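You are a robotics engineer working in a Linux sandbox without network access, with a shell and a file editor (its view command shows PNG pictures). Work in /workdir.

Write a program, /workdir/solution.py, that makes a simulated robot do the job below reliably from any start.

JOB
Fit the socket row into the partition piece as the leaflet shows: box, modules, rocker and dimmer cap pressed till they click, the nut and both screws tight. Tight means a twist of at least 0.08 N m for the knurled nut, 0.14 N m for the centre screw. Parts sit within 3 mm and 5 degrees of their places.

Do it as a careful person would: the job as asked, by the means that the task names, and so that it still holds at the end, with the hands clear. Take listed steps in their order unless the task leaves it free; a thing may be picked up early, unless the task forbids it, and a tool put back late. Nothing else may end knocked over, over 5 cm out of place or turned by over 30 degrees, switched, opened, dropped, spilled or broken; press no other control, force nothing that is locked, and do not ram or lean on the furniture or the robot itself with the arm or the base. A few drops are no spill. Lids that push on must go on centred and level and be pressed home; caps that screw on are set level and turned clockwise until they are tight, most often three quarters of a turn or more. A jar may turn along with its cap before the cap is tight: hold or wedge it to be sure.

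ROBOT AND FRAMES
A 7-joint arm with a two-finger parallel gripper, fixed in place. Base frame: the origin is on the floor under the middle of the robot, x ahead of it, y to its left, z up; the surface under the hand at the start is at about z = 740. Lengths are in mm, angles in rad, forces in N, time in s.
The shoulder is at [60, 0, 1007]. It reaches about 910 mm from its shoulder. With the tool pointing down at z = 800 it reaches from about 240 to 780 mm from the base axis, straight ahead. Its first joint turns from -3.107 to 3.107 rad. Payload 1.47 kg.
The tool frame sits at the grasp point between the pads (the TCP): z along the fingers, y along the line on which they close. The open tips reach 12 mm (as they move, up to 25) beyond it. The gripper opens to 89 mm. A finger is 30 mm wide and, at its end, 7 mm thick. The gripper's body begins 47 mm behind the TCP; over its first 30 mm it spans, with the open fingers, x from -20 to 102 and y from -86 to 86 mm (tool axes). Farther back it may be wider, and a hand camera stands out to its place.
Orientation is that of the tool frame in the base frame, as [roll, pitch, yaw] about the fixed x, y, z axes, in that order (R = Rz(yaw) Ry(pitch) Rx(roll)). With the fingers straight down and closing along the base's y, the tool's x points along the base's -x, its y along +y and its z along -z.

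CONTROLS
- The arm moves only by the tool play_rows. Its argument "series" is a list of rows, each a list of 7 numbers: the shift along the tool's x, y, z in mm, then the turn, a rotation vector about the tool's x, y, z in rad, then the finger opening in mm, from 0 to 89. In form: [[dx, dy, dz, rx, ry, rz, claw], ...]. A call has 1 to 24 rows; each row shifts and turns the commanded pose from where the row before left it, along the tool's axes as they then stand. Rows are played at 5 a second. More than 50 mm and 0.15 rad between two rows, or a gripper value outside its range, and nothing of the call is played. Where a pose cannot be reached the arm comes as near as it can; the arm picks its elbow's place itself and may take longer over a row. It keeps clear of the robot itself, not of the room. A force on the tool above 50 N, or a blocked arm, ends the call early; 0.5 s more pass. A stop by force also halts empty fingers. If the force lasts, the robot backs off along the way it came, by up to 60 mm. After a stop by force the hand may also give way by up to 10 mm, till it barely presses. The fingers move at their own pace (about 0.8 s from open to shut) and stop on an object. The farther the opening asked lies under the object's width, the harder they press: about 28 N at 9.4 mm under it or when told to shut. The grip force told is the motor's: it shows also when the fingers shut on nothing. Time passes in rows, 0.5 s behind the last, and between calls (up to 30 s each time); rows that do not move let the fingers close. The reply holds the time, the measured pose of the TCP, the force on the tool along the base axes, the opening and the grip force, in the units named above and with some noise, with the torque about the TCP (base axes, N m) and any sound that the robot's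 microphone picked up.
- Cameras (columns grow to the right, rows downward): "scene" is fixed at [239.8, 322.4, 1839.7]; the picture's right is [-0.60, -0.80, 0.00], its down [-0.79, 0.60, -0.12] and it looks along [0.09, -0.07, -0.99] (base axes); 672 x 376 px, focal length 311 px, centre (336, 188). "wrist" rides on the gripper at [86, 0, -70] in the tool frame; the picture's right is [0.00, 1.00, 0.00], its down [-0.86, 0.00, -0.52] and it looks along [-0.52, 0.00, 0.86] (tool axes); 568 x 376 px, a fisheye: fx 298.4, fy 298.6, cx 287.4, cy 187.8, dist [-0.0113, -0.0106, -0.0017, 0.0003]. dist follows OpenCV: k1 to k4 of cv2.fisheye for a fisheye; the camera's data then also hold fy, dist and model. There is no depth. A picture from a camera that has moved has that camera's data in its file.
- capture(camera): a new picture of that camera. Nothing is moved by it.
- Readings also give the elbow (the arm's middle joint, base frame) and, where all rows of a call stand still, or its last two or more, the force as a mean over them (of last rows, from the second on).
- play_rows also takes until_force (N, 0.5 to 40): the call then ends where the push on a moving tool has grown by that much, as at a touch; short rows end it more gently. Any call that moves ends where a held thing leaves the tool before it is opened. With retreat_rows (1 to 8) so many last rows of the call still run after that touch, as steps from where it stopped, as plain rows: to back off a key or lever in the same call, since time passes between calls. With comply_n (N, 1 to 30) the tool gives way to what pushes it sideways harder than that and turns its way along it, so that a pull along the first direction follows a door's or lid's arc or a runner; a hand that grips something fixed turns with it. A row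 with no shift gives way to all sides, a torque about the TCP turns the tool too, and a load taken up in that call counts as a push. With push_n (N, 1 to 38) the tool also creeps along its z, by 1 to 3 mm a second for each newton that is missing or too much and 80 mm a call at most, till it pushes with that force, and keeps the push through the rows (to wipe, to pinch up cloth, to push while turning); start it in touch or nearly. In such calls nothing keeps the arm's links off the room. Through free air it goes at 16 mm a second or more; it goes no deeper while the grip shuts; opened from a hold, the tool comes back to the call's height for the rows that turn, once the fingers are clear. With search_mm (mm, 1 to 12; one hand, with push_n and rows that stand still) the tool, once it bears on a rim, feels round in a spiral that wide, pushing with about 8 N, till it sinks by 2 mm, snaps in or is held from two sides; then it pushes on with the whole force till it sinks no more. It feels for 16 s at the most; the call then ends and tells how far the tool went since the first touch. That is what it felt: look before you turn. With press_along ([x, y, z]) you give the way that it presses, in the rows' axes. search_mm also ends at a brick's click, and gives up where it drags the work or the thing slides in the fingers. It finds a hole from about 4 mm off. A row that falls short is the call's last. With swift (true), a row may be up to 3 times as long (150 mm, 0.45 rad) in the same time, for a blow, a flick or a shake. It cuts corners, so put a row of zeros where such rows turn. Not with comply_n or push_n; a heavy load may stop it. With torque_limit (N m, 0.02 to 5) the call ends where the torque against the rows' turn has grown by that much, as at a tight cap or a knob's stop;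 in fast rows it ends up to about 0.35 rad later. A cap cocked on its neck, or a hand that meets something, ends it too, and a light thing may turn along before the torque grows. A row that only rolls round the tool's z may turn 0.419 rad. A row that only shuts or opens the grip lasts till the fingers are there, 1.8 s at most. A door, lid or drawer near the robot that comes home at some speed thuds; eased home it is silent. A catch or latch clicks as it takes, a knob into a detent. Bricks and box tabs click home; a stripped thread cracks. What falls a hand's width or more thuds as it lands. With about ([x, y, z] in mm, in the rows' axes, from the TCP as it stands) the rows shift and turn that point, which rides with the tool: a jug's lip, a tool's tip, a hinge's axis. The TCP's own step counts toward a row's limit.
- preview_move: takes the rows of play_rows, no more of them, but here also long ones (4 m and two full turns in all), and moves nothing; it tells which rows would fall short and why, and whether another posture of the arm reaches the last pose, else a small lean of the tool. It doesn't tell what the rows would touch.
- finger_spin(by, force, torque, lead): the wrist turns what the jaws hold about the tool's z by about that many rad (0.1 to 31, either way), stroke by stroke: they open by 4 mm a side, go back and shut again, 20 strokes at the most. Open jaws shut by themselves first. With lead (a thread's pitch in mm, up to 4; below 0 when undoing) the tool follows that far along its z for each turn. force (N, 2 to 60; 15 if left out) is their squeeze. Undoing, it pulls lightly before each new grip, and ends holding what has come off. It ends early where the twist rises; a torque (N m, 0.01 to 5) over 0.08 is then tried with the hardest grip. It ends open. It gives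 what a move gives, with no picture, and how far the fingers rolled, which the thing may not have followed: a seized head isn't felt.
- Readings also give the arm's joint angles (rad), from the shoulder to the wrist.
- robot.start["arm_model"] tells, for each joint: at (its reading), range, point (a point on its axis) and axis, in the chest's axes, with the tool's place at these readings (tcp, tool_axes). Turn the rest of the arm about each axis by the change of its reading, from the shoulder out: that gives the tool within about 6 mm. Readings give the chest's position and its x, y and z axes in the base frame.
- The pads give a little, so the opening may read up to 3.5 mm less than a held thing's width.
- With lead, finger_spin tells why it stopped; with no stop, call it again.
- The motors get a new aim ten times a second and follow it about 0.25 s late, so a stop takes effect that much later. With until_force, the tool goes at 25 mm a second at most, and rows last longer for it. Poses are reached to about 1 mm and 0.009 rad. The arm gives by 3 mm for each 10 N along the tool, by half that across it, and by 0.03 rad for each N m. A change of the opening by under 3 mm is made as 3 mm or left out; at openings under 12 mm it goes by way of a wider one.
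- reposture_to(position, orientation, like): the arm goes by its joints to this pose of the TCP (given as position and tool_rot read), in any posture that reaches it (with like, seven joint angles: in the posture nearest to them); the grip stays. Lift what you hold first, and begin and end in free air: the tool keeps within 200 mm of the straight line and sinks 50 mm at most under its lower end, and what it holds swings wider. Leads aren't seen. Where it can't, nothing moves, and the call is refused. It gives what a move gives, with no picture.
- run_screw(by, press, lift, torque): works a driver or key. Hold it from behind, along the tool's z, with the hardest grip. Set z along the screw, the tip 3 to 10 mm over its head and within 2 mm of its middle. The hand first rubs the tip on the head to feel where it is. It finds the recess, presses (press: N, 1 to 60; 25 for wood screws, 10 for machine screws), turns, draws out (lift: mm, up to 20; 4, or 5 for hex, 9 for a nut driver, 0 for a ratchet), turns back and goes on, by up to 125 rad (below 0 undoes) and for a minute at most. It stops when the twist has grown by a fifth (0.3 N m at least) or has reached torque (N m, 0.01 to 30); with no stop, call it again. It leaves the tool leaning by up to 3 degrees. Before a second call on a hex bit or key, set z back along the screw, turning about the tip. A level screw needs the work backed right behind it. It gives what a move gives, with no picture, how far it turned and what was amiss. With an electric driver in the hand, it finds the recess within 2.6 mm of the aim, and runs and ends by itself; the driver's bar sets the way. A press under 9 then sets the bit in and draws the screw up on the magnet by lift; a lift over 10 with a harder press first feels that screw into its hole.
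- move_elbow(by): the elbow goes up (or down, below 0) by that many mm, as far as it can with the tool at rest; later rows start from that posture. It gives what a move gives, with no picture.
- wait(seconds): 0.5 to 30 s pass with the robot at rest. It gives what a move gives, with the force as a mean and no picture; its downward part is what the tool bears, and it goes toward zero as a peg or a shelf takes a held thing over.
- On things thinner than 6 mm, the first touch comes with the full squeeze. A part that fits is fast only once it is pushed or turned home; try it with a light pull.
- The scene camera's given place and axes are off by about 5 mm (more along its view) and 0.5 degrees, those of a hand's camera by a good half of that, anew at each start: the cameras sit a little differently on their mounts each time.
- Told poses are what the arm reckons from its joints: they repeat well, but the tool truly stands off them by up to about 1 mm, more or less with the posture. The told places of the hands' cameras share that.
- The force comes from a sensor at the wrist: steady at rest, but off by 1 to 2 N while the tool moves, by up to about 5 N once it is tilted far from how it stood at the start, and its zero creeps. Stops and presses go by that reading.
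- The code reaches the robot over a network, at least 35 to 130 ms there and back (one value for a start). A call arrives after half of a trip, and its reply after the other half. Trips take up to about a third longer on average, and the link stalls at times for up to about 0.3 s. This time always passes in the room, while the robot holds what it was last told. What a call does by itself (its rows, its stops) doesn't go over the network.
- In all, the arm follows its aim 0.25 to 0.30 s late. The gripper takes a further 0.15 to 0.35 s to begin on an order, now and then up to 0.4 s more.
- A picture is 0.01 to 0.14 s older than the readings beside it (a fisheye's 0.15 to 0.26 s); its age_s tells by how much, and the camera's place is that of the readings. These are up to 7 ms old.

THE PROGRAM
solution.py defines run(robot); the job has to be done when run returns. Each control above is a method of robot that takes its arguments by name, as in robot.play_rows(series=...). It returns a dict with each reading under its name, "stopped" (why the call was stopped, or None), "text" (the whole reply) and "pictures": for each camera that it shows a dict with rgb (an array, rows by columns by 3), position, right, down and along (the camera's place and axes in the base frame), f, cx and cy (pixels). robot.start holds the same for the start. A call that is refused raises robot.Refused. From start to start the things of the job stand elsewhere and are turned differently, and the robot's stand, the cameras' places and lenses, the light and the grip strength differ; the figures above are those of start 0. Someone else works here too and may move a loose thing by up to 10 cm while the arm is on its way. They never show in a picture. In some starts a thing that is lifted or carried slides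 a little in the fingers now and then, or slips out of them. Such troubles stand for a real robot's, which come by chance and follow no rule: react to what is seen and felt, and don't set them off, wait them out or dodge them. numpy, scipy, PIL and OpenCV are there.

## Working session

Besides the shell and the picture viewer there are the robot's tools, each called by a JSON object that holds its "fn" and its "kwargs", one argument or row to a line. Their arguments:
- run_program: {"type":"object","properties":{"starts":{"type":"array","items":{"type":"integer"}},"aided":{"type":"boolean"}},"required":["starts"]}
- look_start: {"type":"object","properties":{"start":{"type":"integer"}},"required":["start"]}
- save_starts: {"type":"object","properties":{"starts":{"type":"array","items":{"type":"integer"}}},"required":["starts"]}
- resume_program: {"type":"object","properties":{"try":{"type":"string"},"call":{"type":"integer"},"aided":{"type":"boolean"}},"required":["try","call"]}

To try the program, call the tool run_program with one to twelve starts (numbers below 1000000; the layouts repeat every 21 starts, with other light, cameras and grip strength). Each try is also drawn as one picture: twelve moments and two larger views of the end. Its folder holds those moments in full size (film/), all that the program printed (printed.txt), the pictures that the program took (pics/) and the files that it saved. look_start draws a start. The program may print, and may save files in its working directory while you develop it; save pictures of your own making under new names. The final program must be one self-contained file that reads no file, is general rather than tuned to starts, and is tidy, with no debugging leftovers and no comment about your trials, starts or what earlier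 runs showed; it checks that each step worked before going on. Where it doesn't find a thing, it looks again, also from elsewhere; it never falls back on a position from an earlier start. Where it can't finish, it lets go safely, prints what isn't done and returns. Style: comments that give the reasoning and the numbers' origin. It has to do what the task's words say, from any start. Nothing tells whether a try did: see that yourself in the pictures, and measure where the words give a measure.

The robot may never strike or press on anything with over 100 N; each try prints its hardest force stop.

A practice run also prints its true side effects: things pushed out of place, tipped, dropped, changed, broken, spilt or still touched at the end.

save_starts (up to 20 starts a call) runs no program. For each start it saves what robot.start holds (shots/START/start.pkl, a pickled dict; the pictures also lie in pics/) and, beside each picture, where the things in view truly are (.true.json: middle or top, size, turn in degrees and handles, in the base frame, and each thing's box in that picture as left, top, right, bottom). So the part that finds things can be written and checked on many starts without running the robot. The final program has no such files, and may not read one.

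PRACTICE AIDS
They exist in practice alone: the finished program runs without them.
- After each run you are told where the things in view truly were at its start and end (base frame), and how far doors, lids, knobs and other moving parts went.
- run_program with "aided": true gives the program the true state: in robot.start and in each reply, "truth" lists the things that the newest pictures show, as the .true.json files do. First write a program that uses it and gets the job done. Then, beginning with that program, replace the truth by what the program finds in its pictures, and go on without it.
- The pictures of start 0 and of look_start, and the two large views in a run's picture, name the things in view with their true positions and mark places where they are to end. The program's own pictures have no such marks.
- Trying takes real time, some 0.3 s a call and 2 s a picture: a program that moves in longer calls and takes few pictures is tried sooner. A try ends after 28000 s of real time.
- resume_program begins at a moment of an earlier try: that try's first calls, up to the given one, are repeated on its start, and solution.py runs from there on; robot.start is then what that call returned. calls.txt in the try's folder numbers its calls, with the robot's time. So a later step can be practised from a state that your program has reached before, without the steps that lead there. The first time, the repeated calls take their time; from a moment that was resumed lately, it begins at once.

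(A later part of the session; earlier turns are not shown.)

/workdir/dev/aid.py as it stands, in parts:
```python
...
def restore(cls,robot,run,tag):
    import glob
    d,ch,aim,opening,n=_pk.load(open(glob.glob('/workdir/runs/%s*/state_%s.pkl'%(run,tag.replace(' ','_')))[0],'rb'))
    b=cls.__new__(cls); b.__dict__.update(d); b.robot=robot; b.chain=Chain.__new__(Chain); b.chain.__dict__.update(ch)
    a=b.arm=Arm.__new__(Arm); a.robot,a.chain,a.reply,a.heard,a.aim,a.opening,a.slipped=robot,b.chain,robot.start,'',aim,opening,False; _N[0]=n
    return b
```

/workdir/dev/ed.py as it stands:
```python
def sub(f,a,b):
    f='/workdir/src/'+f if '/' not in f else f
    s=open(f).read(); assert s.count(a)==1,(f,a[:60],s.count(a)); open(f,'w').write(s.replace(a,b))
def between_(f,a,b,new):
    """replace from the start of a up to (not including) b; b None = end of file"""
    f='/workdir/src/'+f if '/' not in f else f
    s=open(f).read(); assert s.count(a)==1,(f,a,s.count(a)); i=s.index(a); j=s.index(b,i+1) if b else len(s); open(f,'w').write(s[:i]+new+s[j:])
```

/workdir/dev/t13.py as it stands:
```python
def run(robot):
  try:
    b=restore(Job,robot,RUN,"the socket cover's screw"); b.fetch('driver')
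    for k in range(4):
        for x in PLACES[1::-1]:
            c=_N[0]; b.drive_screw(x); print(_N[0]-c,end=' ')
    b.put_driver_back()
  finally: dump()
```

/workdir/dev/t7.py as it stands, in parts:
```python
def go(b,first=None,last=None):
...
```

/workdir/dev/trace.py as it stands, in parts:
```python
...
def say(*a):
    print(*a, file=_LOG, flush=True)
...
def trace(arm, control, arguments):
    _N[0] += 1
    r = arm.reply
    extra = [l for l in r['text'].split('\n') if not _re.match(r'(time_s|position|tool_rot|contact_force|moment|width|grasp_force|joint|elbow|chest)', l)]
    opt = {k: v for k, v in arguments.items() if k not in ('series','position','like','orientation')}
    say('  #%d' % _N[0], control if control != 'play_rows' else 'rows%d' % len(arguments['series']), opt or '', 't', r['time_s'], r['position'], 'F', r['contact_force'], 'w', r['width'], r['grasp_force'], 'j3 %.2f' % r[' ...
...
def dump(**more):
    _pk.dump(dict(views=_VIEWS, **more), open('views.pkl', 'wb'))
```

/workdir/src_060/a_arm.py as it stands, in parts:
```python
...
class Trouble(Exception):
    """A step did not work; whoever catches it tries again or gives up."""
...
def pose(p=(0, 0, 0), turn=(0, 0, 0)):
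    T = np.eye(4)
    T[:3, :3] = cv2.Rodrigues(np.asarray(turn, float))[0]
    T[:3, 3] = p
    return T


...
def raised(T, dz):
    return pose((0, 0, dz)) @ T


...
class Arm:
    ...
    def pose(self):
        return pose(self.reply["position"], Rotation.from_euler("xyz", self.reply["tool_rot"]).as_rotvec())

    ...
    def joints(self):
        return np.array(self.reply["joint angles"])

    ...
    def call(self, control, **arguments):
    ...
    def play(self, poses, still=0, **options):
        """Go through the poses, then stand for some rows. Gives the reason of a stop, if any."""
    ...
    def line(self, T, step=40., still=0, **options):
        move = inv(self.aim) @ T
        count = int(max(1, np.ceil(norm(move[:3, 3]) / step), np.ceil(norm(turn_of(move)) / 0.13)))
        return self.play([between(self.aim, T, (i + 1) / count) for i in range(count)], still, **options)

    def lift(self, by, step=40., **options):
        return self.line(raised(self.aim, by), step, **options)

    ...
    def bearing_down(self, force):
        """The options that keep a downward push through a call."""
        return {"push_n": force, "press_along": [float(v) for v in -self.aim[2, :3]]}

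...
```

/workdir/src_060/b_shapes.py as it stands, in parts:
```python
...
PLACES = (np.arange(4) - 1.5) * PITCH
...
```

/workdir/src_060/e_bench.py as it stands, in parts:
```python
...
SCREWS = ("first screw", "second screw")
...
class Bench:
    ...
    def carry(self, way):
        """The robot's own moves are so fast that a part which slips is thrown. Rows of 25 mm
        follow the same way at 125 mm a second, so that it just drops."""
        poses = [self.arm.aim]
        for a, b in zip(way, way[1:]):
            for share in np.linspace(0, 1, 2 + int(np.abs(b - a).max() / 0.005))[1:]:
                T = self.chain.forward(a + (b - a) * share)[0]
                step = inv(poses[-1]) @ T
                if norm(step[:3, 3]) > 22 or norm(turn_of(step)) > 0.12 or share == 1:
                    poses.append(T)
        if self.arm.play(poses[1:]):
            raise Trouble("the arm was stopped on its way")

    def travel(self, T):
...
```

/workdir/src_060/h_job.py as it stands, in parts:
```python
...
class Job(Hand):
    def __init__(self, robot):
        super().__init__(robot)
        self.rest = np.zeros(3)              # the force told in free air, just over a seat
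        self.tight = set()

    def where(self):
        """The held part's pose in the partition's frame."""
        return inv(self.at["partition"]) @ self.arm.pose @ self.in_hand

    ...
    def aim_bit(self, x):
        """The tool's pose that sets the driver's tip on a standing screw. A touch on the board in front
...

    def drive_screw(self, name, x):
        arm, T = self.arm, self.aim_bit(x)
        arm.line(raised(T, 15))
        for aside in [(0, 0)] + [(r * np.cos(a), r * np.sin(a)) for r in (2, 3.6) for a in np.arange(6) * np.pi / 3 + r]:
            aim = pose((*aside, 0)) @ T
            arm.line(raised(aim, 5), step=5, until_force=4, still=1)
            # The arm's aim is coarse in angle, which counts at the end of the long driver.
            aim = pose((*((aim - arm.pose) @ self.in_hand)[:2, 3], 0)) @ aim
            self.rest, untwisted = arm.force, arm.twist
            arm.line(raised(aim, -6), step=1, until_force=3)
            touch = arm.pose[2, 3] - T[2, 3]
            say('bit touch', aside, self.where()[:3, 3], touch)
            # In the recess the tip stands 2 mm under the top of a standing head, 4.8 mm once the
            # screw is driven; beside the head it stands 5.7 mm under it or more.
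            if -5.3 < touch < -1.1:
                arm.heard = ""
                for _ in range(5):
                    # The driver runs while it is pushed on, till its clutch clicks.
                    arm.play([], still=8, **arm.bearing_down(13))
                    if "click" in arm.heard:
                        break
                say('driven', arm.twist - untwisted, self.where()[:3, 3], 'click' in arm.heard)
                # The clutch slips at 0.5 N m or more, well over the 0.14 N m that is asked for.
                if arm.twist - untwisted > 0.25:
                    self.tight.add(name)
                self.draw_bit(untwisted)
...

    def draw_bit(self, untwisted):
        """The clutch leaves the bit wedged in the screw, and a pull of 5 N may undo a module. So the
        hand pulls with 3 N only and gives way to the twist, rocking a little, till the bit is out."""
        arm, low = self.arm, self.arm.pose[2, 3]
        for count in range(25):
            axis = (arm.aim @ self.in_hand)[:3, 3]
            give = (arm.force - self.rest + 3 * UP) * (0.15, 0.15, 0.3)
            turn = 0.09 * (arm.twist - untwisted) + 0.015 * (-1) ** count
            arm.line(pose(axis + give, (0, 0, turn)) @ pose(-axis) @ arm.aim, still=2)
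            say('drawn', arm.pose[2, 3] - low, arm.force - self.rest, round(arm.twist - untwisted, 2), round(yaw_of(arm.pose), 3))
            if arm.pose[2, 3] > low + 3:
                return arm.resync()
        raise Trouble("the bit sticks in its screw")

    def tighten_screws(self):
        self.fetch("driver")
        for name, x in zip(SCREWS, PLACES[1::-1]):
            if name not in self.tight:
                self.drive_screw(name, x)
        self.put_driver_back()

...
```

```bash
cd /workdir && sed -n '1120,1330p' runs/060_start104/trace.txt | grep -v "^   fit\|^drawn" | cut -c1-200 | sed -e "s/'press_along': \[[^]]*\]//; s/np.float64//g" | head -130; ls runs/060_start104/pics | tail -40 | tr '\n' ' '
```

```text
  #657 rows3  t 1141.8 [497.7, -69.7, 1020.2] F [-0.7, 0.2, -3.3] w 42.0 27.8 j3 -0.02 
  #658 rows3  t 1143.0 [497.4, -69.7, 1020.6] F [-0.8, 0.4, -3.4] w 42.0 27.8 j3 -0.02 
  #659 rows3  t 1144.2 [497.3, -69.7, 1021.9] F [-0.6, 0.6, -3.6] w 42.0 27.7 j3 -0.02 
  #660 rows3  t 1145.5 [497.1, -69.6, 1022.1] F [-0.4, 0.7, -3.7] w 42.0 28.0 j3 -0.02 
  #661 rows3  t 1146.7 [497.0, -69.9, 1023.1] F [-0.3, 0.7, -3.7] w 42.0 26.9 j3 -0.02 
  #662 rows3  t 1148.0 [497.5, -70.2, 1031.3] F [-0.7, 0.4, -3.2] w 42.0 27.4 j3 -0.02 
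  #663 rows2 {'until_force': 4} t 1149.0 [494.7, -71.4, 1029.5] F [-0.8, 0.4, -3.2] w 42.0 27.9 j3 -0.02 
  #664 rows12 {'until_force': 3} t 1152.1 [494.1, -71.3, 1019.4] F [-0.7, 0.5, -1.6] w 42.0 27.4 j3 -0.02 
bit touch ((-2.993807353515722), (1.9992792526396082)) [-38.13  -2.78  75.74] -4.5
  #665 rows8 {'push_n': 13, } t 1154.4 [494.8, -71.5, 1019.1] F [-0.4, 0.7, 11.0] w 42.0 27.7 j3 -0.02 
  #666 rows8 {'push_n': 13, } t 1156.8 [495.0, -71.5, 1019.1] F [-0.6, 1.0, 10.6] w 42.0 27.6 j3 -0.02 
  #667 rows8 {'push_n': 13, } t 1159.0 [494.6, -71.1, 1019.2] F [-0.7, 0.9, 9.2] w 42.0 28.3 j3 -0.02 
  #668 rows8 {'push_n': 13, } t 1161.3 [494.6, -71.0, 1019.1] F [-0.9, 0.9, 9.7] w 42.0 28.0 j3 -0.02 
  #669 rows8 {'push_n': 13, } t 1163.5 [494.6, -71.0, 1019.1] F [-0.8, 0.8, 9.6] w 42.0 28.2 j3 -0.02 
driven 0.06999999999999999 [-38.74  -2.08  75.44] False
  #670 rows3  t 1164.8 [494.4, -71.7, 1019.1] F [-0.8, 0.5, -0.2] w 42.0 27.9 j3 -0.02 
  #671 rows3  t 1166.0 [494.0, -71.5, 1020.6] F [-0.7, 0.7, -3.6] w 42.0 27.6 j3 -0.02 
  #672 rows3  t 1167.2 [494.4, -71.2, 1021.0] F [-0.9, 0.6, -3.4] w 42.0 27.6 j3 -0.02 
  #673 rows3  t 1168.5 [494.2, -71.2, 1022.3] F [-0.8, 0.5, -3.4] w 42.0 27.7 j3 -0.02 
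  #674 rows3  t 1169.7 [494.4, -71.3, 1029.7] F [-0.7, 0.5, -3.5] w 42.0 27.2 j3 -0.02 
TROUBLE the bit finds no recess
== saved trouble674 at call 674
  #675 rows1  t 1170.6 [494.4, -71.3, 1029.7] F [-0.7, 0.6, -3.4] w 42.0 27.7 j3 -0.02 
  #676 rows24  t 1176.3 [621.6, 249.5, 1061.1] F [-0.3, 0.3, -3.6] w 42.0 28.2 j3 0.45 
  #677 rows6  t 1178.2 [592.4, 330.5, 1033.6] F [-0.7, 0.3, -3.8] w 42.0 28.0 j3 0.50 
  #678 reposture_to  t 1179.5 [593.0, 330.8, 1033.4] F [-0.1, 0.7, -4.2] w 42.0 28.2 j3 0.04 
  #679 rows1  t 1180.4 [592.9, 330.9, 1033.0] F [0.0, 0.3, -4.3] w 42.0 27.7 j3 0.04 
  #680 capture 93 driver
in hand [118.3   -1.04 168.46] [27.42 26.98 86.76]
  #681 rows1 {'until_force': 4} t 1183.2 [595.8, 330.9, 1018.0] F [0.0, 0.3, -3.8] w 42.0 28.3 j3 0.06 
  #682 rows19 {'until_force': 4} t 1187.9 [595.7, 330.3, 946.7] F [0.2, -0.7, -2.5] w 42.0 28.5 j3 0.02 stopped in row 19: FORCE
driver down 0.644730361400093 [ 0.2 -0.7 -2.5]
  #683 rows3  t 1189.6 [595.7, 330.6, 946.6] F [-0.5, 0.4, -0.4] w 60.3 0.1 j3 0.02 
  #684 rows3  t 1190.8 [596.4, 330.6, 986.6] F [-0.2, 0.6, -0.4] w 60.3 0.0 j3 0.06 
  #685 rows2  t 1191.9 [595.6, 330.3, 1036.7] F [0.0, 0.5, -0.6] w 60.3 0.0 j3 0.08 
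grip driver heading 90.0 lean 40.00000000000001 opening 58.0 tool [ -0.     1.34 200.09] 42 True cost 0.0
  #686 rows3  t 1194.2 [596.0, 330.5, 1036.5] F [0.0, 0.7, -0.6] w 88.3 0.0 j3 0.08 
  #687 reposture_to  t 1195.2 [593.6, 331.1, 1030.2] F [0.0, 0.5, -0.4] w 88.3 0.1 j3 0.06 
  #688 rows1  t 1196.1 [593.5, 331.1, 1030.1] F [-0.2, 0.8, -0.3] w 88.3 0.1 j3 0.06 
  #689 capture 94 None
  #690 rows3  t 1198.0 [593.5, 331.1, 1030.1] F [-0.1, 0.5, -0.5] w 57.5 0.1 j3 0.06 
  #691 rows1  t 1198.9 [596.5, 329.4, 1016.9] F [0.1, 0.3, -0.2] w 57.5 0.1 j3 0.05 
  #692 rows13 {'until_force': 6} t 1202.5 [596.2, 329.7, 940.2] F [0.0, 0.7, -0.5] w 57.5 0.2 j3 -0.07 
  #693 rows3  t 1204.3 [596.1, 329.8, 940.5] F [-0.1, 0.5, -0.6] w 42.0 28.6 j3 -0.07 
  #694 rows4  t 1205.9 [596.0, 329.4, 1030.6] F [-0.1, 0.5, -3.4] w 42.0 27.7 j3 0.00 
  #695 rows1  t 1206.7 [596.0, 329.3, 1030.7] F [0.0, 0.6, -3.6] w 42.0 27.7 j3 0.00 
  #696 capture 95 driver
in hand [128.91  -0.16 152.85] [31.56 31.53 85.88]
  #697 rows24  t 1213.0 [542.7, -40.8, 1067.5] F [-0.5, 0.5, -2.7] w 42.0 27.6 j3 -0.44 
  #698 rows6  t 1214.9 [495.6, -74.1, 1051.4] F [-0.6, 0.6, -2.9] w 42.0 27.6 j3 -0.52 
  #699 reposture_to  t 1216.3 [495.8, -74.4, 1050.7] F [-0.6, 0.6, -3.4] w 42.0 27.8 j3 -0.01 
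  #700 rows1  t 1217.2 [495.8, -74.5, 1050.6] F [-0.8, 0.5, -3.1] w 42.0 27.3 j3 -0.01 
  #701 capture 96 driver
in hand [126.25  -0.67 160.88] [30.01 29.73 86.2 ]
  #702 rows2  t 1219.9 [437.8, -73.3, 1054.9] F [-0.8, 0.5, -3.0] w 42.0 27.7 j3 -0.01 
  #703 rows10 {'until_force': 4} t 1222.5 [437.8, -72.6, 1006.4] F [-0.9, 0.7, -3.0] w 42.0 28.1 j3 -0.01 
  #704 rows13 {'until_force': 3} t 1224.6 [438.0, -73.6, 1001.9] F [-0.5, 0.7, -2.8] w 42.0 27.5 j3 -0.01 stopped in row 7: FORCE
board touch 0.6832199025004684
  #705 rows1  t 1225.6 [438.1, -73.4, 1041.6] F [-0.7, 0.8, -3.3] w 42.0 27.3 j3 -0.01 
  #706 rows2  t 1226.6 [495.1, -72.8, 1040.9] F [-0.8, 1.0, -3.1] w 42.0 27.8 j3 -0.01 
  #707 rows4 {'until_force': 4} t 1228.1 [494.8, -73.0, 1031.5] F [-0.7, 0.7, -2.7] w 42.0 27.9 j3 -0.01 
  #708 rows12 {'until_force': 3} t 1231.0 [494.6, -72.9, 1022.9] F [-0.6, 0.0, -2.6] w 42.0 27.7 j3 -0.01 stopped in row 11: FORCE
bit touch (0, 0) [-35.89  -0.82  78.19] -3.1000000000000227
  #709 rows8 {'push_n': 13, } t 1233.2 [494.9, -73.4, 1021.5] F [-1.6, 0.2, 8.0] w 42.0 27.7 j3 -0.01 
  #710 rows8 {'push_n': 13, } t 1235.5 [494.9, -73.2, 1019.8] F [-1.3, -1.1, 9.1] w 42.0 27.5 j3 -0.01  | heard: click
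driven 0.76 [-35.9   -0.71  75.09] True
  #711 rows3  t 1236.7 [494.7, -73.5, 1019.9] F [-1.1, -0.6, 2.8] w 42.0 27.5 j3 0.01 
  #712 rows3  t 1238.0 [494.4, -74.1, 1019.9] F [-0.8, -0.2, -3.1] w 42.0 27.1 j3 0.00 
  #713 rows3  t 1239.2 [494.3, -73.8, 1020.0] F [-0.7, -1.5, -6.8] w 42.0 27.6 j3 0.01 
  #714 rows3  t 1240.5 [494.5, -74.8, 1020.3] F [-0.8, -0.5, -7.3] w 42.0 28.4 j3 0.00 
  #715 rows3  t 1241.7 [494.4, -73.6, 1020.3] F [-0.7, 0.1, -4.0] w 42.0 27.6 j3 0.01 
  #716 rows3  t 1243.0 [494.8, -74.5, 1020.4] F [-1.7, -0.2, -3.3] w 42.0 27.7 j3 0.01 
  #717 rows3  t 1244.2 [495.2, -73.8, 1021.6] F [-1.0, 0.3, -2.7] w 42.0 27.5 j3 0.01 
  #718 rows3  t 1245.5 [494.2, -74.7, 1022.9] F [-0.9, 0.5, -2.9] w 42.0 27.6 j3 0.01 
  #719 rows9 {'until_force': 8} t 1247.9 [494.4, -74.3, 1047.6] F [-0.9, 0.7, -3.3] w 42.0 28.0 j3 0.00 
  #720 rows4  t 1249.5 [495.8, -2.9, 1054.9] F [-0.3, 0.4, -3.2] w 42.0 27.7 j3 0.02 
  #721 reposture_to  t 1250.4 [495.7, -2.9, 1055.2] F [-0.4, 0.5, -3.0] w 42.0 28.1 j3 0.02 
  #722 rows1  t 1251.2 [495.7, -2.9, 1055.2] F [-0.5, 0.4, -2.9] w 42.0 27.9 j3 0.02 
  #723 capture 97 driver
in hand [126.35  -0.66 160.9 ] [30.02 29.73 86.2 ]
  #724 rows2  t 1252.8 [438.1, -2.6, 1055.2] F [-0.4, 0.4, -2.8] w 42.0 27.6 j3 0.02 
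  #725 rows10 {'until_force': 4} t 1255.5 [438.0, -2.6, 1006.0] F [-0.5, 0.5, -2.8] w 42.0 28.3 j3 0.02 
  #726 rows13 {'until_force': 3} t 1256.8 [437.7, -2.6, 1005.1] F [-0.6, 0.6, -2.9] w 42.0 27.5 j3 0.02 stopped in row 3: FORCE
board touch 3.7833580768467527
  #727 rows1  t 1257.6 [437.8, -2.9, 1043.9] F [-0.6, 0.7, -2.9] w 42.0 28.1 j3 0.02 
  #728 rows3  t 1259.0 [495.9, -3.1, 1055.1] F [-0.5, 0.6, -2.7] w 42.0 27.8 j3 0.02 
  #729 reposture_to  t 1259.8 [495.5, -3.2, 1054.9] F [-0.5, 0.4, -2.8] w 42.0 27.6 j3 0.02 
  #730 rows1  t 1260.7 [495.3, -3.1, 1055.3] F [-0.5, 0.5, -2.9] w 42.0 27.5 j3 0.02 
  #731 capture 98 driver
in hand [124.37  -0.33 166.95] [28.68 28.56 86.6 ]
  #732 rows2  t 1263.5 [437.3, -2.3, 1058.7] F [-0.4, 0.9, -3.0] w 42.0 27.1 j3 0.02 
  #733 rows10 {'until_force': 4} t 1266.2 [437.4, -2.7, 1009.9] F [-0.8, 0.4, -2.8] w 42.0 27.9 j3 0.02 
  #734 rows13 {'until_force': 3} t 1268.3 [437.8, -2.8, 1005.2] F [-0.4, 0.2, -2.9] w 42.0 27.8 j3 0.02 stopped in row 7: FORCE
board touch 0.28940969128541383
  #735 rows1  t 1269.3 [437.6, -2.9, 1044.5] F [-0.4, 0.2, -2.8] w 42.0 27.8 j3 0.02 
  #736 rows2  t 1270.3 [494.8, -2.7, 1044.4] F [-0.4, 0.5, -3.1] w 42.0 27.6 j3 0.02 
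  #737 rows4 {'until_force': 4} t 1271.8 [494.2, -2.8, 1034.5] F [-0.6, 0.3, -2.8] w 42.0 27.7 j3 0.02 
  #738 rows11 {'until_force': 3} t 1274.2 [494.8, -2.4, 1027.5] F [-0.5, 0.4, -2.5] w 42.0 27.6 j3 0.02 stopped in row 9: FORCE
bit touch (0, 0) [-106.82   -0.32   79.11] -1.800000000000182
  #739 rows8 {'push_n': 13, } t 1276.5 [495.2, -2.7, 1025.8] F [-1.6, 0.0, 8.1] w 42.0 28.5 j3 0.02 
  #740 rows8 {'push_n': 13, } t 1278.7 [495.3, -2.8, 1023.5] F [-2.3, -0.2, 9.3] w 42.0 27.5 j3 0.02 
  #741 rows8 {'push_n': 13, } t 1281.0 [495.1, -2.0, 1023.5] F [-1.0, -0.3, 10.3] w 42.0 28.0 j3 0.03  | heard: click
driven 0.77 [-107.04   -0.22   75.11] True
  #742 rows3  t 1282.2 [494.9, -2.4, 1023.5] F [-1.1, -0.5, 0.5] w 42.0 27.8 j3 0.04 
  #743 rows3  t 1283.5 [494.6, -2.9, 1023.4] F [-0.6, -0.6, -6.5] w 42.0 27.4 j3 0.04 
  #744 rows3  t 1284.8 [494.4, -2.7, 1024.8] F [-0.6, 0.5, -2.8] w 42.0 27.6 j3 0.04 
  #745 rows3  t 1286.0 [494.2, -2.9, 1024.9] F [-0.6, 0.2, -3.0] w 42.0 27.6 j3 0.04 
  #746 rows3  t 1287.2 [494.2, -2.9, 1026.2] F [-0.4, 0.4, -3.1] w 42.0 27.3 j3 0.04 
  #747 rows3  t 1288.5 [494.4, -1.9, 1026.9] F [-0.5, 0.2, -3.0] w 42.0 28.1 j3 0.04 
  #748 rows9 {'until_force': 8} t 1290.9 [494.6, -2.5, 1052.0] F [-0.5, 0.4, -3.3] w 42.0 28.2 j3 0.04 
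  #749 rows24  t 1296.6 [615.3, 271.1, 1069.6] F [-0.1, 0.3, -3.4] w 42.0 27.3 j3 0.47 
  #750 rows6  t 1298.4 [597.6, 328.9, 1038.0] F [-0.4, 0.3, -3.9] w 42.0 27.8 j3 0.51 
  #751 reposture_to  t 1299.9 [598.1, 330.0, 1038.4] F [-0.1, 0.4, -3.6] w 42.0 27.7 j3 0.03 
  #752 rows1  t 1300.7 [598.2, 329.9, 1038.1] F [-0.2, 0.6, -3.6] w 42.0 27.7 j3 0.04 
  #753 capture 99 driver
in hand [124.28  -0.36 166.97] [28.64 28.51 86.6 ]
  #754 rows1 {'until_force': 4} t 1302.4 [598.4, 330.2, 1020.2] F [-0.4, 0.3, -3.3] w 42.0 27.7 j3 0.03 
908_wrist.json 908_wrist.png 912_wrist.json 912_wrist.png 921_wrist.json 921_wrist.png 924_wrist.json 924_wrist.png 927_wrist.json 927_wrist.png 930_wrist.json 930_wrist.png 933_wrist.json 933_wrist.png 937_wrist.json 937_wrist.png 940_wrist.json 940_wrist.png 943_wrist.json 943_wrist.png 947_wrist.json 947_wrist.png 954_wrist.json 954_wrist.png 958_wrist.json 958_wrist.png 967_wrist.json 967_wrist.png 971_wrist.json 971_wrist.png 976_wrist.json 976_wrist.png 981_wrist.json 981_wrist.png 988_wrist.json 988_wrist.png 992_wrist.json 992_wrist.png 996_wrist.json 996_wrist.png 
```

View /workdir/runs/060_start104/film.png

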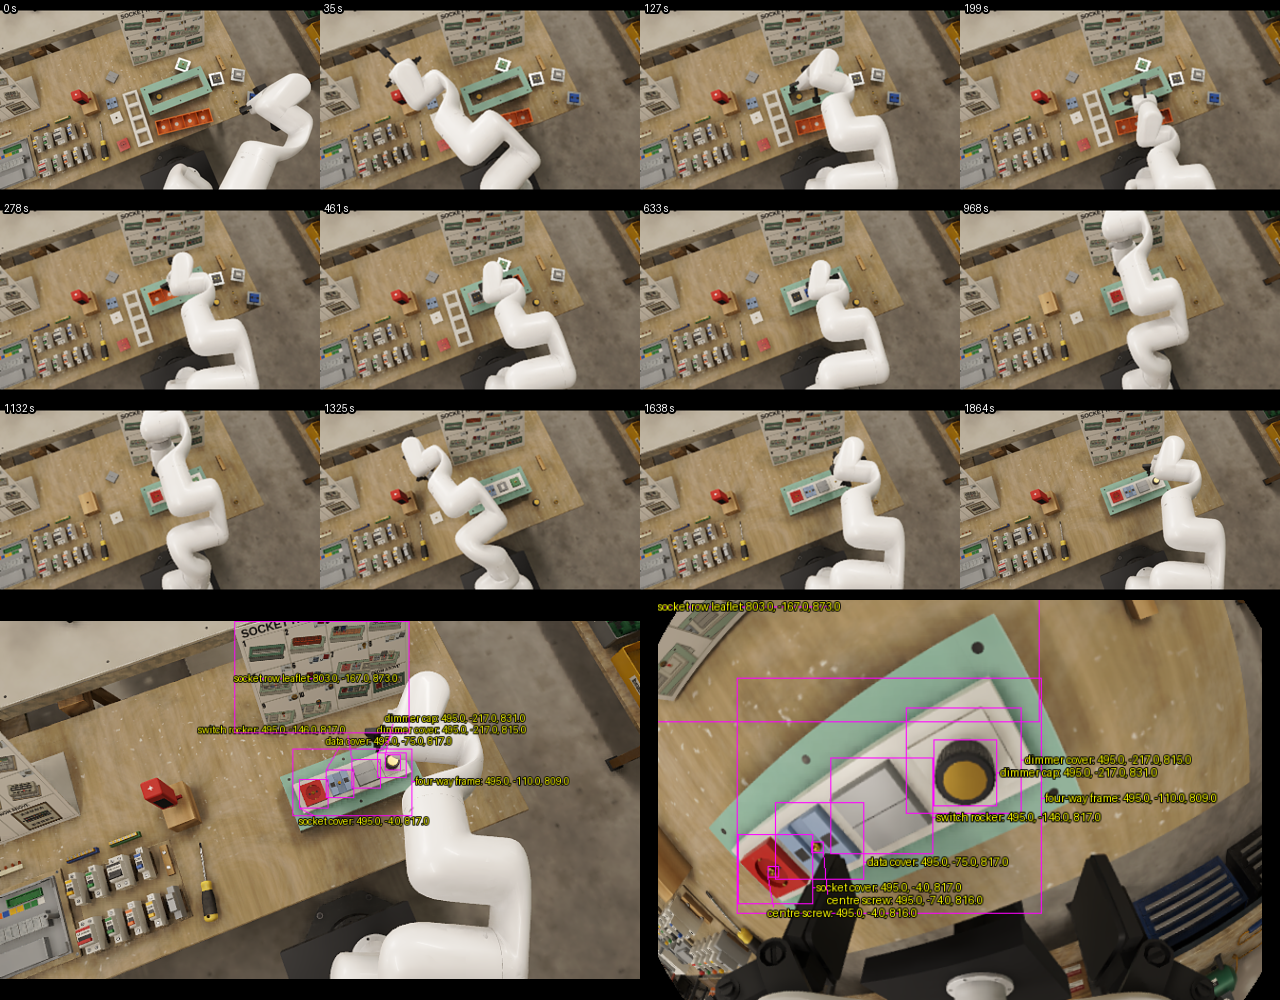

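```bash
cd /workdir && python3 - <<'E'
import re,glob
for f in sorted(glob.glob('runs/05[56]_*/trace.txt')+glob.glob('runs/060_*/trace.txt')):
    big=[]
    L=open(f).read().split('\n')
    for i,l in enumerate(L):
        m=re.search(r'#(\d+) (\S+).* j3 (-?[\d.]+)',l)
        if m and abs(float(m[3]))>0.8: big.append((int(m[1]),m[2],float(m[3])))
    print(f.split('/')[1],big[:8])
E
sed -n 1,12p runs/060_start103/calls.txt | cut -c1-200; grep -n "^59[3-6]" runs/060_start103/calls.txt | cut -c1-600
```

```text
055_start79 []
055_start80 [(1, 'rows2', -1.25), (339, 'rows14', -0.81)]
055_start81 [(183, 'rows16', 0.92), (184, 'rows8', 1.32), (185, 'rows3', 1.32), (641, 'finger_spin', -1.17), (642, 'finger_spin', -0.97), (643, 'rows3', -0.97), (644, 'rows3', -1.11), (645, 'rows3', -1.11)]
055_start82 [(671, 'rows19', 1.13), (681, 'reposture_to', 0.86), (682, 'rows1', 0.86), (684, 'rows3', 0.86), (685, 'rows1', 0.85), (688, 'rows4', 0.86), (689, 'rows1', 0.86)]
055_start83 []
055_start84 []
055_start85 [(1, 'rows3', -0.89)]
055_start86 []
055_start87 [(699, 'finger_spin', -1.02), (700, 'rows1', -1.02), (701, 'finger_spin', -1.02)]
055_start88 [(1, 'rows1', -0.87)]
055_start89 [(548, 'rows22', 1.08), (549, 'rows1', 1.22), (551, 'rows24', -1.48), (552, 'rows1', -1.49), (553, 'rows1', -1.22)]
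055_start90 []
056_start100 []
056_start101 []
056_start62 []
056_start91 [(455, 'rows13', 1.12)]
056_start92 [(661, 'finger_spin', -1.09)]
056_start93 [(1, 'rows2', -0.85)]
056_start94 []
056_start95 [(74, 'rows23', 1.72), (75, 'rows2', 2.52), (76, 'rows6', 2.62), (77, 'rows1', 2.62), (79, 'rows23', 2.45), (80, 'rows1', 2.46), (81, 'rows13', 2.47), (82, 'rows17', 2.16)]
056_start96 []
056_start97 []
056_start98 []
056_start99 [(175, 'rows20', -2.13), (176, 'rows1', -2.47), (177, 'rows9', -2.33), (178, 'rows20', -2.14), (179, 'rows1', -2.47), (180, 'rows9', -2.32), (181, 'rows24', -2.19), (182, 'rows3', -1.93)]
060_start102 [(174, 'rows16', 1.07), (175, 'rows9', 1.38), (176, 'rows3', 1.38), (679, 'finger_spin', -1.15), (680, 'finger_spin', -0.96), (681, 'rows3', -0.96), (682, 'rows3', -1.1), (683, 'rows3', -1.09)]
060_start103 [(594, 'rows19', -2.06), (595, 'rows1', -1.96), (596, 'rows4', -2.06), (597, 'rows13', -1.87), (598, 'rows2', -2.0), (599, 'rows18', -1.91), (600, 'rows2', -1.96), (601, 'rows13', -1.0)]
060_start104 []
060_start105 [(1, 'rows1', -0.85)]
060_start106 []
060_start107 []
060_start108 [(657, 'finger_spin', -1.01), (658, 'rows1', -1.01), (659, 'finger_spin', -1.0)]
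060_start109 []
060_start110 [(527, 'rows21', 1.1), (528, 'rows1', 1.23), (530, 'rows24', -1.51), (531, 'rows2', -1.54), (532, 'rows1', -1.17)]
060_start111 []
060_start112 []
060_start113 [(613, 'finger_spin', -0.94), (614, 'rows3', -0.94), (615, 'rows3', -1.03), (616, 'rows3', -1.02), (617, 'rows1', -1.02), (619, 'rows3', -1.02)]
1 1.0 s play_rows
2 4.6 s reposture_to
3 5.5 s play_rows
4 5.6 s capture
5 9.9 s reposture_to
6 10.8 s play_rows
7 10.8 s capture
8 13.1 s reposture_to
9 13.9 s play_rows
10 14.0 s capture
11 15.7 s reposture_to
12 17.3 s play_rows
593:593 969.2 s capture
594:594 975.3 s play_rows
595:595 977.2 s play_rows
596:596 979.0 s play_rows
```

```bash
cd /workdir && grep -h "bit touch" runs/05[56]_*/trace.txt runs/060_*/trace.txt | sed 's/np.float64//g' | awk '/\(0, 0\)/{printf "%.1f ", $NF}'; echo; grep -h "^driven" runs/05[56]_*/trace.txt runs/060_*/trace.txt | awk '{printf "%.2f:%s ", $2,$NF}'; cat dev/aid.py | head -60
```

```text
-2.1 -1.5 -1.8 -1.4 -2.9 -1.6 -2.8 -1.6 -1.7 -1.1 -1.5 -1.8 -2.7 -1.9 -2.8 -1.5 -1.6 -1.9 -1.5 -1.5 -1.6 0.2 -2.8 -1.9 -1.7 -1.9 -3.0 -1.5 -1.4 -1.5 -1.8 -2.7 -2.6 -2.7 -3.0 -1.7 -5.1 -2.1 -1.7 -2.6 -1.9 -2.8 -1.2 -1.8 -1.9 -1.8 -1.6 -2.4 0.1 -1.0 -3.1 -1.8 -2.0 -1.8 -2.8 -2.7 -2.6 -1.6 -1.5 -2.6 -1.8 -0.1 -2.8 -2.7 -1.7 -1.5 -1.9 -1.6 -1.6 -2.9 
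0.79:True 0.77:True 0.77:True 0.76:True 0.75:True 0.76:True 0.82:True 0.76:True 0.79:True 0.79:True 0.76:True 0.72:True 0.76:True 0.72:True 0.78:True 0.79:True 0.78:True 0.76:True 0.79:True 0.78:True 0.77:True 0.79:True 0.76:True 0.76:True 0.78:True 0.76:True 0.76:True 0.76:True 0.75:True 0.79:True 0.73:True 0.81:True 0.78:True 0.78:True 0.71:True 0.77:True 0.00:False 0.02:False 0.76:True 0.77:True 0.76:True 0.77:True 0.74:True 0.78:True 0.77:True 0.73:True 0.74:True 0.80:True 0.77:True 0.73:True 0.08:False 0.03:False 0.02:False 0.06:False 0.10:False 0.02:False 0.02:False 0.09:False 0.03:False 0.06:False 0.07:False 0.76:True 0.77:True 0.74:True 0.77:True 0.78:True 0.76:True 0.74:True 0.78:True 0.75:True 0.75:True 0.71:True 0.74:True 0.73:True 0.74:True 0.79:True 0.75:True 0.77:True 0.77:True 0.74:True 0.76:True NAMES={'cavity box':'box','four-way frame':'frame','switch rocker':'rocker','knurled nut':'nut','dimmer cap':'cap','electric cross screwdriver':'driver','socket row leaflet':'leaflet','tool block':'tool block'}
def aided_world(b):
    import sys,pickle,glob
    T0={t['name']:t['centre'] for t in b.robot.start['truth']}
    def miss(i):
        L={t['name']:t['centre'] for t in pickle.load(open('/workdir/dev/truth.pkl','rb'))[i]}
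        return np.median([norm(np.array(L[n])-T0[n]) for n in T0 if n in L])
    layout=min(range(20),key=miss); say('layout',layout)
    f=[x for x in glob.glob('/workdir/runs/0*_start%d/log.pkl'%layout) if x.split('/')[3][:3] in('009','010','011')][0]
    L=pickle.load(open(f,'rb')); x=pickle.load(open('/workdir/dev/part.pkl','rb'))[layout]
    b.at['partition']=flat(x[0],x[1],740,x[3]/100); S=[]
    for e in L['log']:
        for t in e['truth']:
            n=NAMES.get(t['name'],t['name'])
            if n=='centre screw':
                if not any(np.allclose(t['centre'],u['centre'],atol=3) for u in S): S.append(t)
            elif n in SHAPES:
                b.at[n]=flat(*t['centre'][:2],740,t['yaw']*DEG)
                if n=='leaflet': b.at[n]=b.at[n]@pose((0,-96,0))
    for n in('driver','tool block'): b.at[n]=b.at['partition']@pose((-440,100,0))
    for i,t in enumerate(S): b.at['screw %d'%(i+1)]=flat(*t['centre'][:2],740,t['yaw']*DEG+np.pi)@pose((4.5,0,0))
def save(b,tag):
    d={k:v for k,v in b.__dict__.items() if k not in('robot','arm','chain','grip','rng')}
    _pk.dump((d,b.chain.__dict__,b.arm.aim,b.arm.opening,_N[0]),open('state_%s.pkl'%tag.replace(' ','_'),'wb')); say('== saved',tag,'at call',_N[0])
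def restore(cls,robot,run,tag):
    import glob
    d,ch,aim,opening,n=_pk.load(open(glob.glob('/workdir/runs/%s*/state_%s.pkl'%(run,tag.replace(' ','_')))[0],'rb'))
    b=cls.__new__(cls); b.__dict__.update(d); b.robot=robot; b.chain=Chain.__new__(Chain); b.chain.__dict__.update(ch)
    a=b.arm=Arm.__new__(Arm); a.robot,a.chain,a.reply,a.heard,a.aim,a.opening,a.slipped=robot,b.chain,robot.start,'',aim,opening,False; _N[0]=n
    return b
```

```bash
cd /workdir && show(){ awk -v a=$2 -v b=$3 '{ if (match($0,/#[0-9]+ /)) n=substr($0,RSTART+1,RLENGTH-2)+0; if (n>=a && n<=b && $0 !~ /^   fit/) print substr($0,1,230) }' runs/$1/trace.txt; echo; }; show 056_start95 70 86; show 056_start99 171 188; show 060_start110 524 536; show 055_start82 669 690; cat dev/trace.py
```

```text
  #70 rows1  t 122.2 [499.2, 269.6, 880.4] F [0.1, 0.2, 0.3] w 25.6 0.0 j3 0.03 
  #71 rows13 {'until_force': 6} t 125.8 [498.9, 269.2, 805.0] F [0.1, 0.1, 0.4] w 25.6 0.0 j3 0.03 
  #72 rows3  t 127.6 [498.9, 269.2, 805.1] F [0.0, 0.1, 0.3] w 9.6 27.9 j3 0.03 
  #73 rows24 {'until_force': 12} t 133.0 [471.2, 271.7, 833.2] F [0.2, 0.0, -1.1] w 9.6 28.0 j3 0.24 
  #74 rows23 {'until_force': 12} t 138.2 [465.0, 265.8, 887.8] F [0.2, -0.3, -1.7] w 9.6 27.8 j3 1.72 
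  #75 rows2  t 139.3 [465.2, 265.3, 922.4] F [0.2, -0.4, -1.6] w 9.6 28.0 j3 2.52 
  #76 rows6  t 141.1 [465.0, 264.5, 923.0] F [-0.2, -0.1, -0.5] w 9.6 28.0 j3 2.62 
  #77 rows1  t 141.9 [465.6, 265.5, 923.0] F [0.0, 0.0, -0.6] w 9.6 28.1 j3 2.62 
  #78 capture 20 dimmer module
in hand [ 0.18  0.07 64.95] [ 0.01 -0.11 -0.15]
  #79 rows23  t 151.1 [522.1, 461.4, 895.0] F [0.0, 0.0, -0.5] w 9.6 27.9 j3 2.45 
  #80 rows1  t 152.8 [520.4, 463.0, 933.7] F [0.0, -0.1, -0.5] w 9.6 28.7 j3 2.46 
  #81 rows13  t 156.8 [342.2, 285.1, 1119.8] F [-0.1, 0.1, -0.7] w 9.6 27.8 j3 2.47 
  #82 rows17  t 161.1 [521.5, 462.6, 894.8] F [-0.1, 0.2, -0.7] w 9.6 27.9 j3 2.16 
  #83 rows2  t 162.2 [521.5, 461.7, 934.5] F [0.0, 0.1, -0.6] w 9.6 28.1 j3 2.17 
  #84 rows13  t 165.4 [343.0, 283.1, 1119.8] F [0.0, -0.1, -0.3] w 9.6 27.5 j3 0.88 
  #85 rows20  t 170.1 [521.4, 463.0, 895.7] F [0.0, 0.0, -0.2] w 9.6 28.4 j3 0.87 
  #86 reposture_to  t 171.9 [521.6, 462.8, 895.7] F [-0.2, 0.2, -0.6] w 9.6 27.9 j3 0.00 

  #171 rows3  t 280.5 [855.2, 184.8, 778.2] F [-1.6, -0.3, 0.5] w 69.9 27.9 j3 0.04 
  #172 rows4  t 281.9 [854.1, 184.5, 867.7] F [-1.7, -0.2, -1.7] w 69.9 27.6 j3 0.01 
  #173 rows1  t 282.8 [854.3, 184.7, 867.6] F [-1.5, 0.1, -1.7] w 69.9 27.8 j3 0.01 
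  #174 capture 33 switch module
in hand [-23.62  -0.5   29.55] [  0.04 -35.89   0.3 ]
  #175 rows20  t 289.1 [430.8, 200.4, 868.5] F [-1.9, 0.0, -1.6] w 69.9 27.2 j3 -2.13 
  #176 rows1  t 290.1 [430.1, 200.2, 908.7] F [-2.2, 0.2, -1.9] w 69.9 27.8 j3 -2.47 
  #177 rows9  t 292.7 [411.8, 189.9, 1120.4] F [-0.7, 0.3, -0.3] w 69.9 27.5 j3 -2.33 
  #178 rows20  t 297.5 [430.0, 200.2, 868.1] F [-1.7, 0.1, -2.0] w 69.9 28.0 j3 -2.14 
  #179 rows1  t 298.4 [430.5, 199.8, 908.1] F [-1.9, 0.2, -1.7] w 69.9 27.4 j3 -2.47 
  #180 rows9  t 301.0 [411.8, 189.7, 1120.6] F [-0.7, 0.1, -0.5] w 69.9 27.9 j3 -2.32 
  #181 rows24  t 306.8 [432.3, 198.8, 910.3] F [-1.9, -0.1, -1.5] w 69.9 28.0 j3 -2.19 
  #182 rows3  t 308.0 [429.7, 200.7, 868.5] F [-2.3, 0.2, -1.2] w 69.9 27.7 j3 -1.93 
  #183 rows2  t 309.1 [429.6, 200.6, 908.6] F [-1.7, 0.3, -1.8] w 69.9 27.3 j3 -2.20 
  #184 rows9  t 311.6 [411.9, 190.2, 1120.0] F [-0.7, 0.5, -0.5] w 69.9 27.3 j3 -2.33 
  #185 rows24  t 318.0 [429.9, 200.1, 1028.3] F [-1.9, -0.1, -1.7] w 69.9 28.0 j3 -0.73 
  #186 rows8  t 320.2 [429.6, 200.6, 868.0] F [-1.9, -0.1, -1.7] w 69.9 27.6 j3 -1.10 
  #187 reposture_to  t 322.4 [430.5, 201.0, 868.1] F [-1.8, -0.3, -1.6] w 69.9 27.6 j3 -0.01 
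  #188 rows1  t 323.2 [430.6, 200.9, 868.4] F [-1.9, -0.3, -1.6] w 69.9 27.9 j3 -0.01 

  #524 rows4  t 868.8 [456.8, 721.9, 855.3] F [0.2, 0.0, -0.3] w 55.4 27.8 j3 -0.02 
  #525 rows1  t 869.6 [456.7, 722.1, 855.5] F [0.3, 0.0, -0.3] w 55.4 28.1 j3 -0.02 
  #526 capture 79 rocker
in hand [-19.84  -0.32  17.76] [ 37.62 -37.57 -84.  ]
  #527 rows21  t 876.2 [181.0, 406.0, 856.5] F [0.3, -0.3, -0.7] w 55.4 27.6 j3 1.10 
  #528 rows1  t 877.2 [180.4, 406.8, 896.2] F [0.0, -0.6, -0.6] w 55.4 27.2 j3 1.23 
  #529 rows9  t 881.8 [172.9, 383.6, 1120.1] F [0.5, 0.0, -0.9] w 55.4 27.5 j3 -0.67 
  #530 rows24  t 887.7 [175.2, 426.8, 874.9] F [0.2, -0.4, -0.7] w 55.4 28.1 j3 -1.51 
  #531 rows2  t 888.7 [180.1, 406.4, 856.5] F [0.1, -0.4, -0.7] w 55.4 27.7 j3 -1.54 
  #532 rows1  t 889.5 [180.1, 406.8, 896.4] F [0.1, -0.6, -0.7] w 55.4 27.5 j3 -1.17 
  #533 rows9  t 892.0 [173.1, 383.9, 1119.4] F [0.6, -0.3, -1.1] w 55.4 27.8 j3 -0.08 
  #534 rows24  t 897.6 [179.7, 406.4, 895.9] F [0.2, -0.2, -0.5] w 55.4 27.1 j3 -0.10 
  #535 rows2  t 898.6 [181.1, 407.0, 856.3] F [0.3, -0.4, -0.6] w 55.4 28.1 j3 -0.07 
  #536 reposture_to  t 899.5 [180.9, 406.8, 856.5] F [0.1, -0.3, -0.6] w 55.4 27.6 j3 -0.07 

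  #669 rows1  t 1095.1 [423.8, 732.4, 858.9] F [0.3, -2.8, 0.0] w 54.7 27.7 j3 0.02 
  #670 capture 105 dimmer cover
in hand [-16.12   0.12  22.89] [-28.09 -28.08  86.7 ]
  #671 rows19  t 1100.7 [208.8, 392.5, 858.1] F [0.6, 0.2, -0.3] w 54.7 27.5 j3 1.13 
  #672 reposture_to  t 1102.7 [208.5, 392.9, 858.4] F [0.1, -0.1, -0.4] w 54.7 27.7 j3 0.74 
  #673 rows1  t 1103.4 [208.6, 392.8, 858.4] F [0.2, -0.1, -0.5] w 54.7 27.6 j3 0.74 
  #674 capture 106 dimmer cover
in hand [-16.57  -0.03  23.03] [-28.09 -28.07  86.76]
  #675 rows16 {'until_force': 4} t 1107.3 [208.5, 392.4, 780.6] F [0.5, 0.0, -0.2] w 54.7 27.6 j3 0.74 
  #676 rows8 {'until_force': 3} t 1109.4 [208.9, 392.7, 769.5] F [0.4, 0.1, -0.1] w 54.7 27.8 j3 0.73 stopped in row 8: FORCE
set down 1.0239643936679386 roll 0.0 lean 35.865270548168375
  #677 rows3  t 1111.0 [208.9, 392.7, 769.5] F [0.5, 0.0, -0.4] w 67.2 0.0 j3 0.73 
  #678 rows2  t 1111.9 [208.2, 392.5, 809.2] F [0.5, 0.4, -0.3] w 67.2 0.1 j3 0.75 
  #679 rows2  t 1112.9 [208.3, 392.4, 859.4] F [0.5, 0.0, -0.4] w 67.2 0.0 j3 0.75 
grip dimmer cover heading 0.0 lean 0.0 opening 71.0 tool [ 0.    0.   22.67] 55.0 True cost 0.0
  #680 rows3  t 1115.2 [208.4, 392.7, 859.2] F [0.3, 0.1, -0.4] w 88.8 0.1 j3 0.75 
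  #681 reposture_to  t 1118.9 [208.4, 393.0, 852.7] F [0.0, 0.0, -0.5] w 88.8 0.0 j3 0.86 
  #682 rows1  t 1119.7 [208.8, 393.0, 852.8] F [-0.1, 0.1, -0.7] w 88.8 0.1 j3 0.86 
  #683 capture 107 None
  #684 rows3  t 1121.5 [208.8, 393.0, 852.8] F [-0.1, 0.0, -0.7] w 70.8 0.1 j3 0.86 
  #685 rows1  t 1122.3 [208.8, 392.8, 838.4] F [0.2, 0.1, -0.6] w 70.8 0.2 j3 0.85 
  #686 rows13 {'until_force': 6} t 1125.8 [209.5, 392.7, 763.6] F [0.2, 0.1, -0.5] w 70.8 0.0 j3 0.69 
  #687 rows3  t 1127.9 [209.3, 392.7, 763.4] F [0.0, 0.3, -0.2] w 54.7 27.9 j3 0.69 
  #688 rows4  t 1129.3 [209.5, 393.1, 853.8] F [0.4, 0.5, -0.5] w 54.7 27.3 j3 0.86 
  #689 rows1  t 1130.0 [209.4, 393.2, 853.4] F [0.1, 0.3, -0.7] w 54.7 27.8 j3 0.86 
  #690 capture 108 dimmer cover
in hand [ 0.38 -0.01 22.85] [-0.01  0.06  0.04]

import pickle as _pk, re as _re, os as _os
np.set_printoptions(precision=2, suppress=True, linewidth=200)
_LOG = open('trace.txt', 'w') if _os.path.basename(_os.getcwd()) not in ('dev', 'workdir', 'src') else open(_os.devnull, 'w')
_N = [0]
_VIEWS = []
_DRAW = [True]
def say(*a):
    print(*a, file=_LOG, flush=True)
def _short(t):
    t=t.replace('the force on the tool changed by as much as was asked; the commanded pose now lies on the row\'s line, as far along as the tool got','FORCE')
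    return _re.sub(r'mean force: \[.*?\]','',t)[:400]
def trace(arm, control, arguments):
    _N[0] += 1
    r = arm.reply
    extra = [l for l in r['text'].split('\n') if not _re.match(r'(time_s|position|tool_rot|contact_force|moment|width|grasp_force|joint|elbow|chest)', l)]
    opt = {k: v for k, v in arguments.items() if k not in ('series','position','like','orientation')}
    say('  #%d' % _N[0], control if control != 'play_rows' else 'rows%d' % len(arguments['series']), opt or '', 't', r['time_s'], r['position'], 'F', r['contact_force'], 'w', r['width'], r['grasp_force'], 'j3 %.2f' % r['joint angles'][2], _short(' | '.join(extra)))
_FITS = [0]
def trace_fit(fit, shape, views, seen):
    if not _DRAW[0] or len(views) > 1 or __import__("sys")._getframe(2).f_code.co_name in ("check_round","squared","<genexpr>"): return
    _FITS[0] += 1
    v = views[0]; shown, pixels, normal, found = seen[0]
    im = cv2.resize(v.data['rgb'][..., ::-1], None, fx=2, fy=2, interpolation=cv2.INTER_CUBIC)
    P = v.project(apply(fit.pose, shape.edges[shown, :3]))
    for q, p, n, f in zip(P, pixels, normal, found):
        ok = f > 4 and abs((q - p) @ n) < 0.8
        cv2.circle(im, tuple(int(k) for k in (q + .5) * 2), 1, (0, 255, 0) if ok else (255, 0, 255), -1)
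    name = [k for k, s in [*SHAPES.items(), *HELD.items()] if s is shape or s.tumbled is shape][:1]
    cv2.imwrite('fit%03d_%s.jpg' % (_FITS[0], name[0].replace(' ', '_') if name else 'x'), im)
    say('   fit', _FITS[0], name, fit.pose[:3, 3], turn_of(fit.pose) / DEG, 'share %.2f n %d str %.2f' % (fit.share, fit.count, fit.strength))
def keep(view, tag, truth=None):
    _N[0] += 1
    _VIEWS.append(dict(pic=view.data, tool=view.tool, opening=getattr(view, 'opening', 0), camera=view.camera, tag=tag, call=_N[0], truth=truth))
    say('  #%d' % _N[0], 'capture', len(_VIEWS) - 1, tag)
def dump(**more):
    _pk.dump(dict(views=_VIEWS, **more), open('views.pkl', 'wb'))
```

```bash
cd /workdir && python3 - <<'E'
import sys; sys.path.insert(0,'dev')
from ed import sub, between_
between_('h_job.py','    def drive_screw(self, name, x):','    def draw_bit(self','''    def feel_recess(self, T):
        """Touch down on a widening ring till the bit stands in a screw's recess. There the tip is 2 mm under
        the top of a standing head, 4.8 mm once the screw is driven; beside the head it is 5.7 mm under it or more."""
        arm = self.arm
        arm.line(raised(T, 15))
        for aside in [(0, 0)] + [(r * np.cos(a), r * np.sin(a)) for r in (2, 3.6) for a in np.arange(6) * np.pi / 3 + r]:
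            aim = pose((*aside, 0)) @ T
            arm.line(raised(aim, 5), step=5, until_force=4, still=1)
            # The arm's aim is coarse in angle, which counts at the end of the long driver.
            aim = pose((*((aim - arm.pose) @ self.in_hand)[:2, 3], 0)) @ aim
            self.rest, self.untwisted = arm.force, arm.twist
            arm.line(raised(aim, -6), step=1, until_force=3)
            say('bit touch', aside, self.where()[:3, 3], arm.pose[2, 3] - T[2, 3])
            if -5.3 < arm.pose[2, 3] - T[2, 3] < -1.1:
                return True
            arm.lift(8, step=3)
        return False

    def drive_screw(self, x):
        """The driver runs while it is pushed on, till its clutch clicks. That slips at 0.5 N m
        or more, well over the 0.14 N m that is asked for."""
        arm = self.arm
        for _ in range(3):
            if self.feel_recess(self.aim_bit(x)):
                arm.heard = ""
                for _ in range(4):
                    arm.play([], still=8, **arm.bearing_down(13))
                    if "click" in arm.heard:
                        break
                say('driven', arm.twist - self.untwisted, self.where()[:3, 3], 'click' in arm.heard)
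                if arm.twist - self.untwisted > 0.25:
                    self.tight.add(x)
                self.draw_bit()
            arm.lift(25, step=3, until_force=8)
            if x in self.tight:
                return
        raise Trouble("a screw does not get tight")

''')
sub('h_job.py','def draw_bit(self, untwisted):','def draw_bit(self):')
sub('h_job.py','turn = 0.09 * (arm.twist - untwisted)','turn = 0.09 * (arm.twist - self.untwisted)')
sub('h_job.py','round(arm.twist - untwisted, 2)','round(arm.twist - self.untwisted, 2)')
sub('h_job.py','''        self.rest = np.zeros(3)              # the force told in free air, just over a seat
        self.tight = set()
''','''        self.rest, self.untwisted = np.zeros(3), 0.     # the force and twist told in free air, just over a seat
        self.tight = set()                              # the places in the row whose screws are tight
''')
sub('h_job.py','''        for name, x in zip(SCREWS, PLACES[1::-1]):
            if name not in self.tight:
                self.drive_screw(name, x)
''','''        for x in PLACES[1::-1]:
            if x not in self.tight:
                self.drive_screw(x)
''')
sub('e_bench.py','''        if self.arm.play(poses[1:]):
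            raise Trouble("the arm was stopped on its way")
''','''        for first in range(1, len(poses), 6):
            if self.arm.play(poses[first:first + 6]):
                raise Trouble("the arm was stopped on its way")
            if abs(self.arm.joints[2]) > 0.3:
                say('joints', self.arm.joints, self.arm.reply['elbow'])
                self.arm.call("move_elbow", by=100)
                say('joints', self.arm.joints, self.arm.reply['elbow'])
''')
E
grep -h "^driven" -B3 runs/05[56]_*/trace.txt runs/060_*/trace.txt | grep -c push_n; for f in runs/05[56]_*/trace.txt runs/060_*/trace.txt; do awk '/bit touch/{n=0} /push_n.: 13/{n++} /^driven/{if($NF=="True") printf "%d ",n}' $f; done; echo; grep "== saved" runs/056_start99/trace.txt | head -8
cat > /tmp/r.py <<'E'
def run(robot):
  try:
    b=restore(Job,robot,'056_start99','the data module'); b.untwisted=0.
    go(b,'the data module','the switch module')
  finally: dump()
E
./build.sh dev/t7.py /tmp/r.py
```

```text
206
3 3 3 3 2 2 2 2 2 2 3 3 2 2 2 2 3 3 3 2 2 2 2 2 3 3 2 3 3 2 2 2 2 3 2 3 3 2 3 2 2 3 3 3 3 3 3 2 2 3 3 2 2 2 2 3 3 2 2 3 2 2 2 2 3 3 3 2 
== saved finding the parts at call 64
== saved clearing the opening at call 64
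== saved the box at call 100
== saved the power module at call 131
== saved the data module at call 163
== saved the switch module at call 226
== saved the dimmer module at call 259
== saved the frame at call 303
```

```bash
cd /workdir && python3 - <<'E'
import sys; sys.path.insert(0,'dev')
from ed import sub
sub('h_job.py','''                for _ in range(4):
                    arm.play([], still=8''','''                for _ in range(5):
                    arm.play([], still=8''')
E
./build.sh dev/t7.py /tmp/r.py
```

```text
(no output)
```

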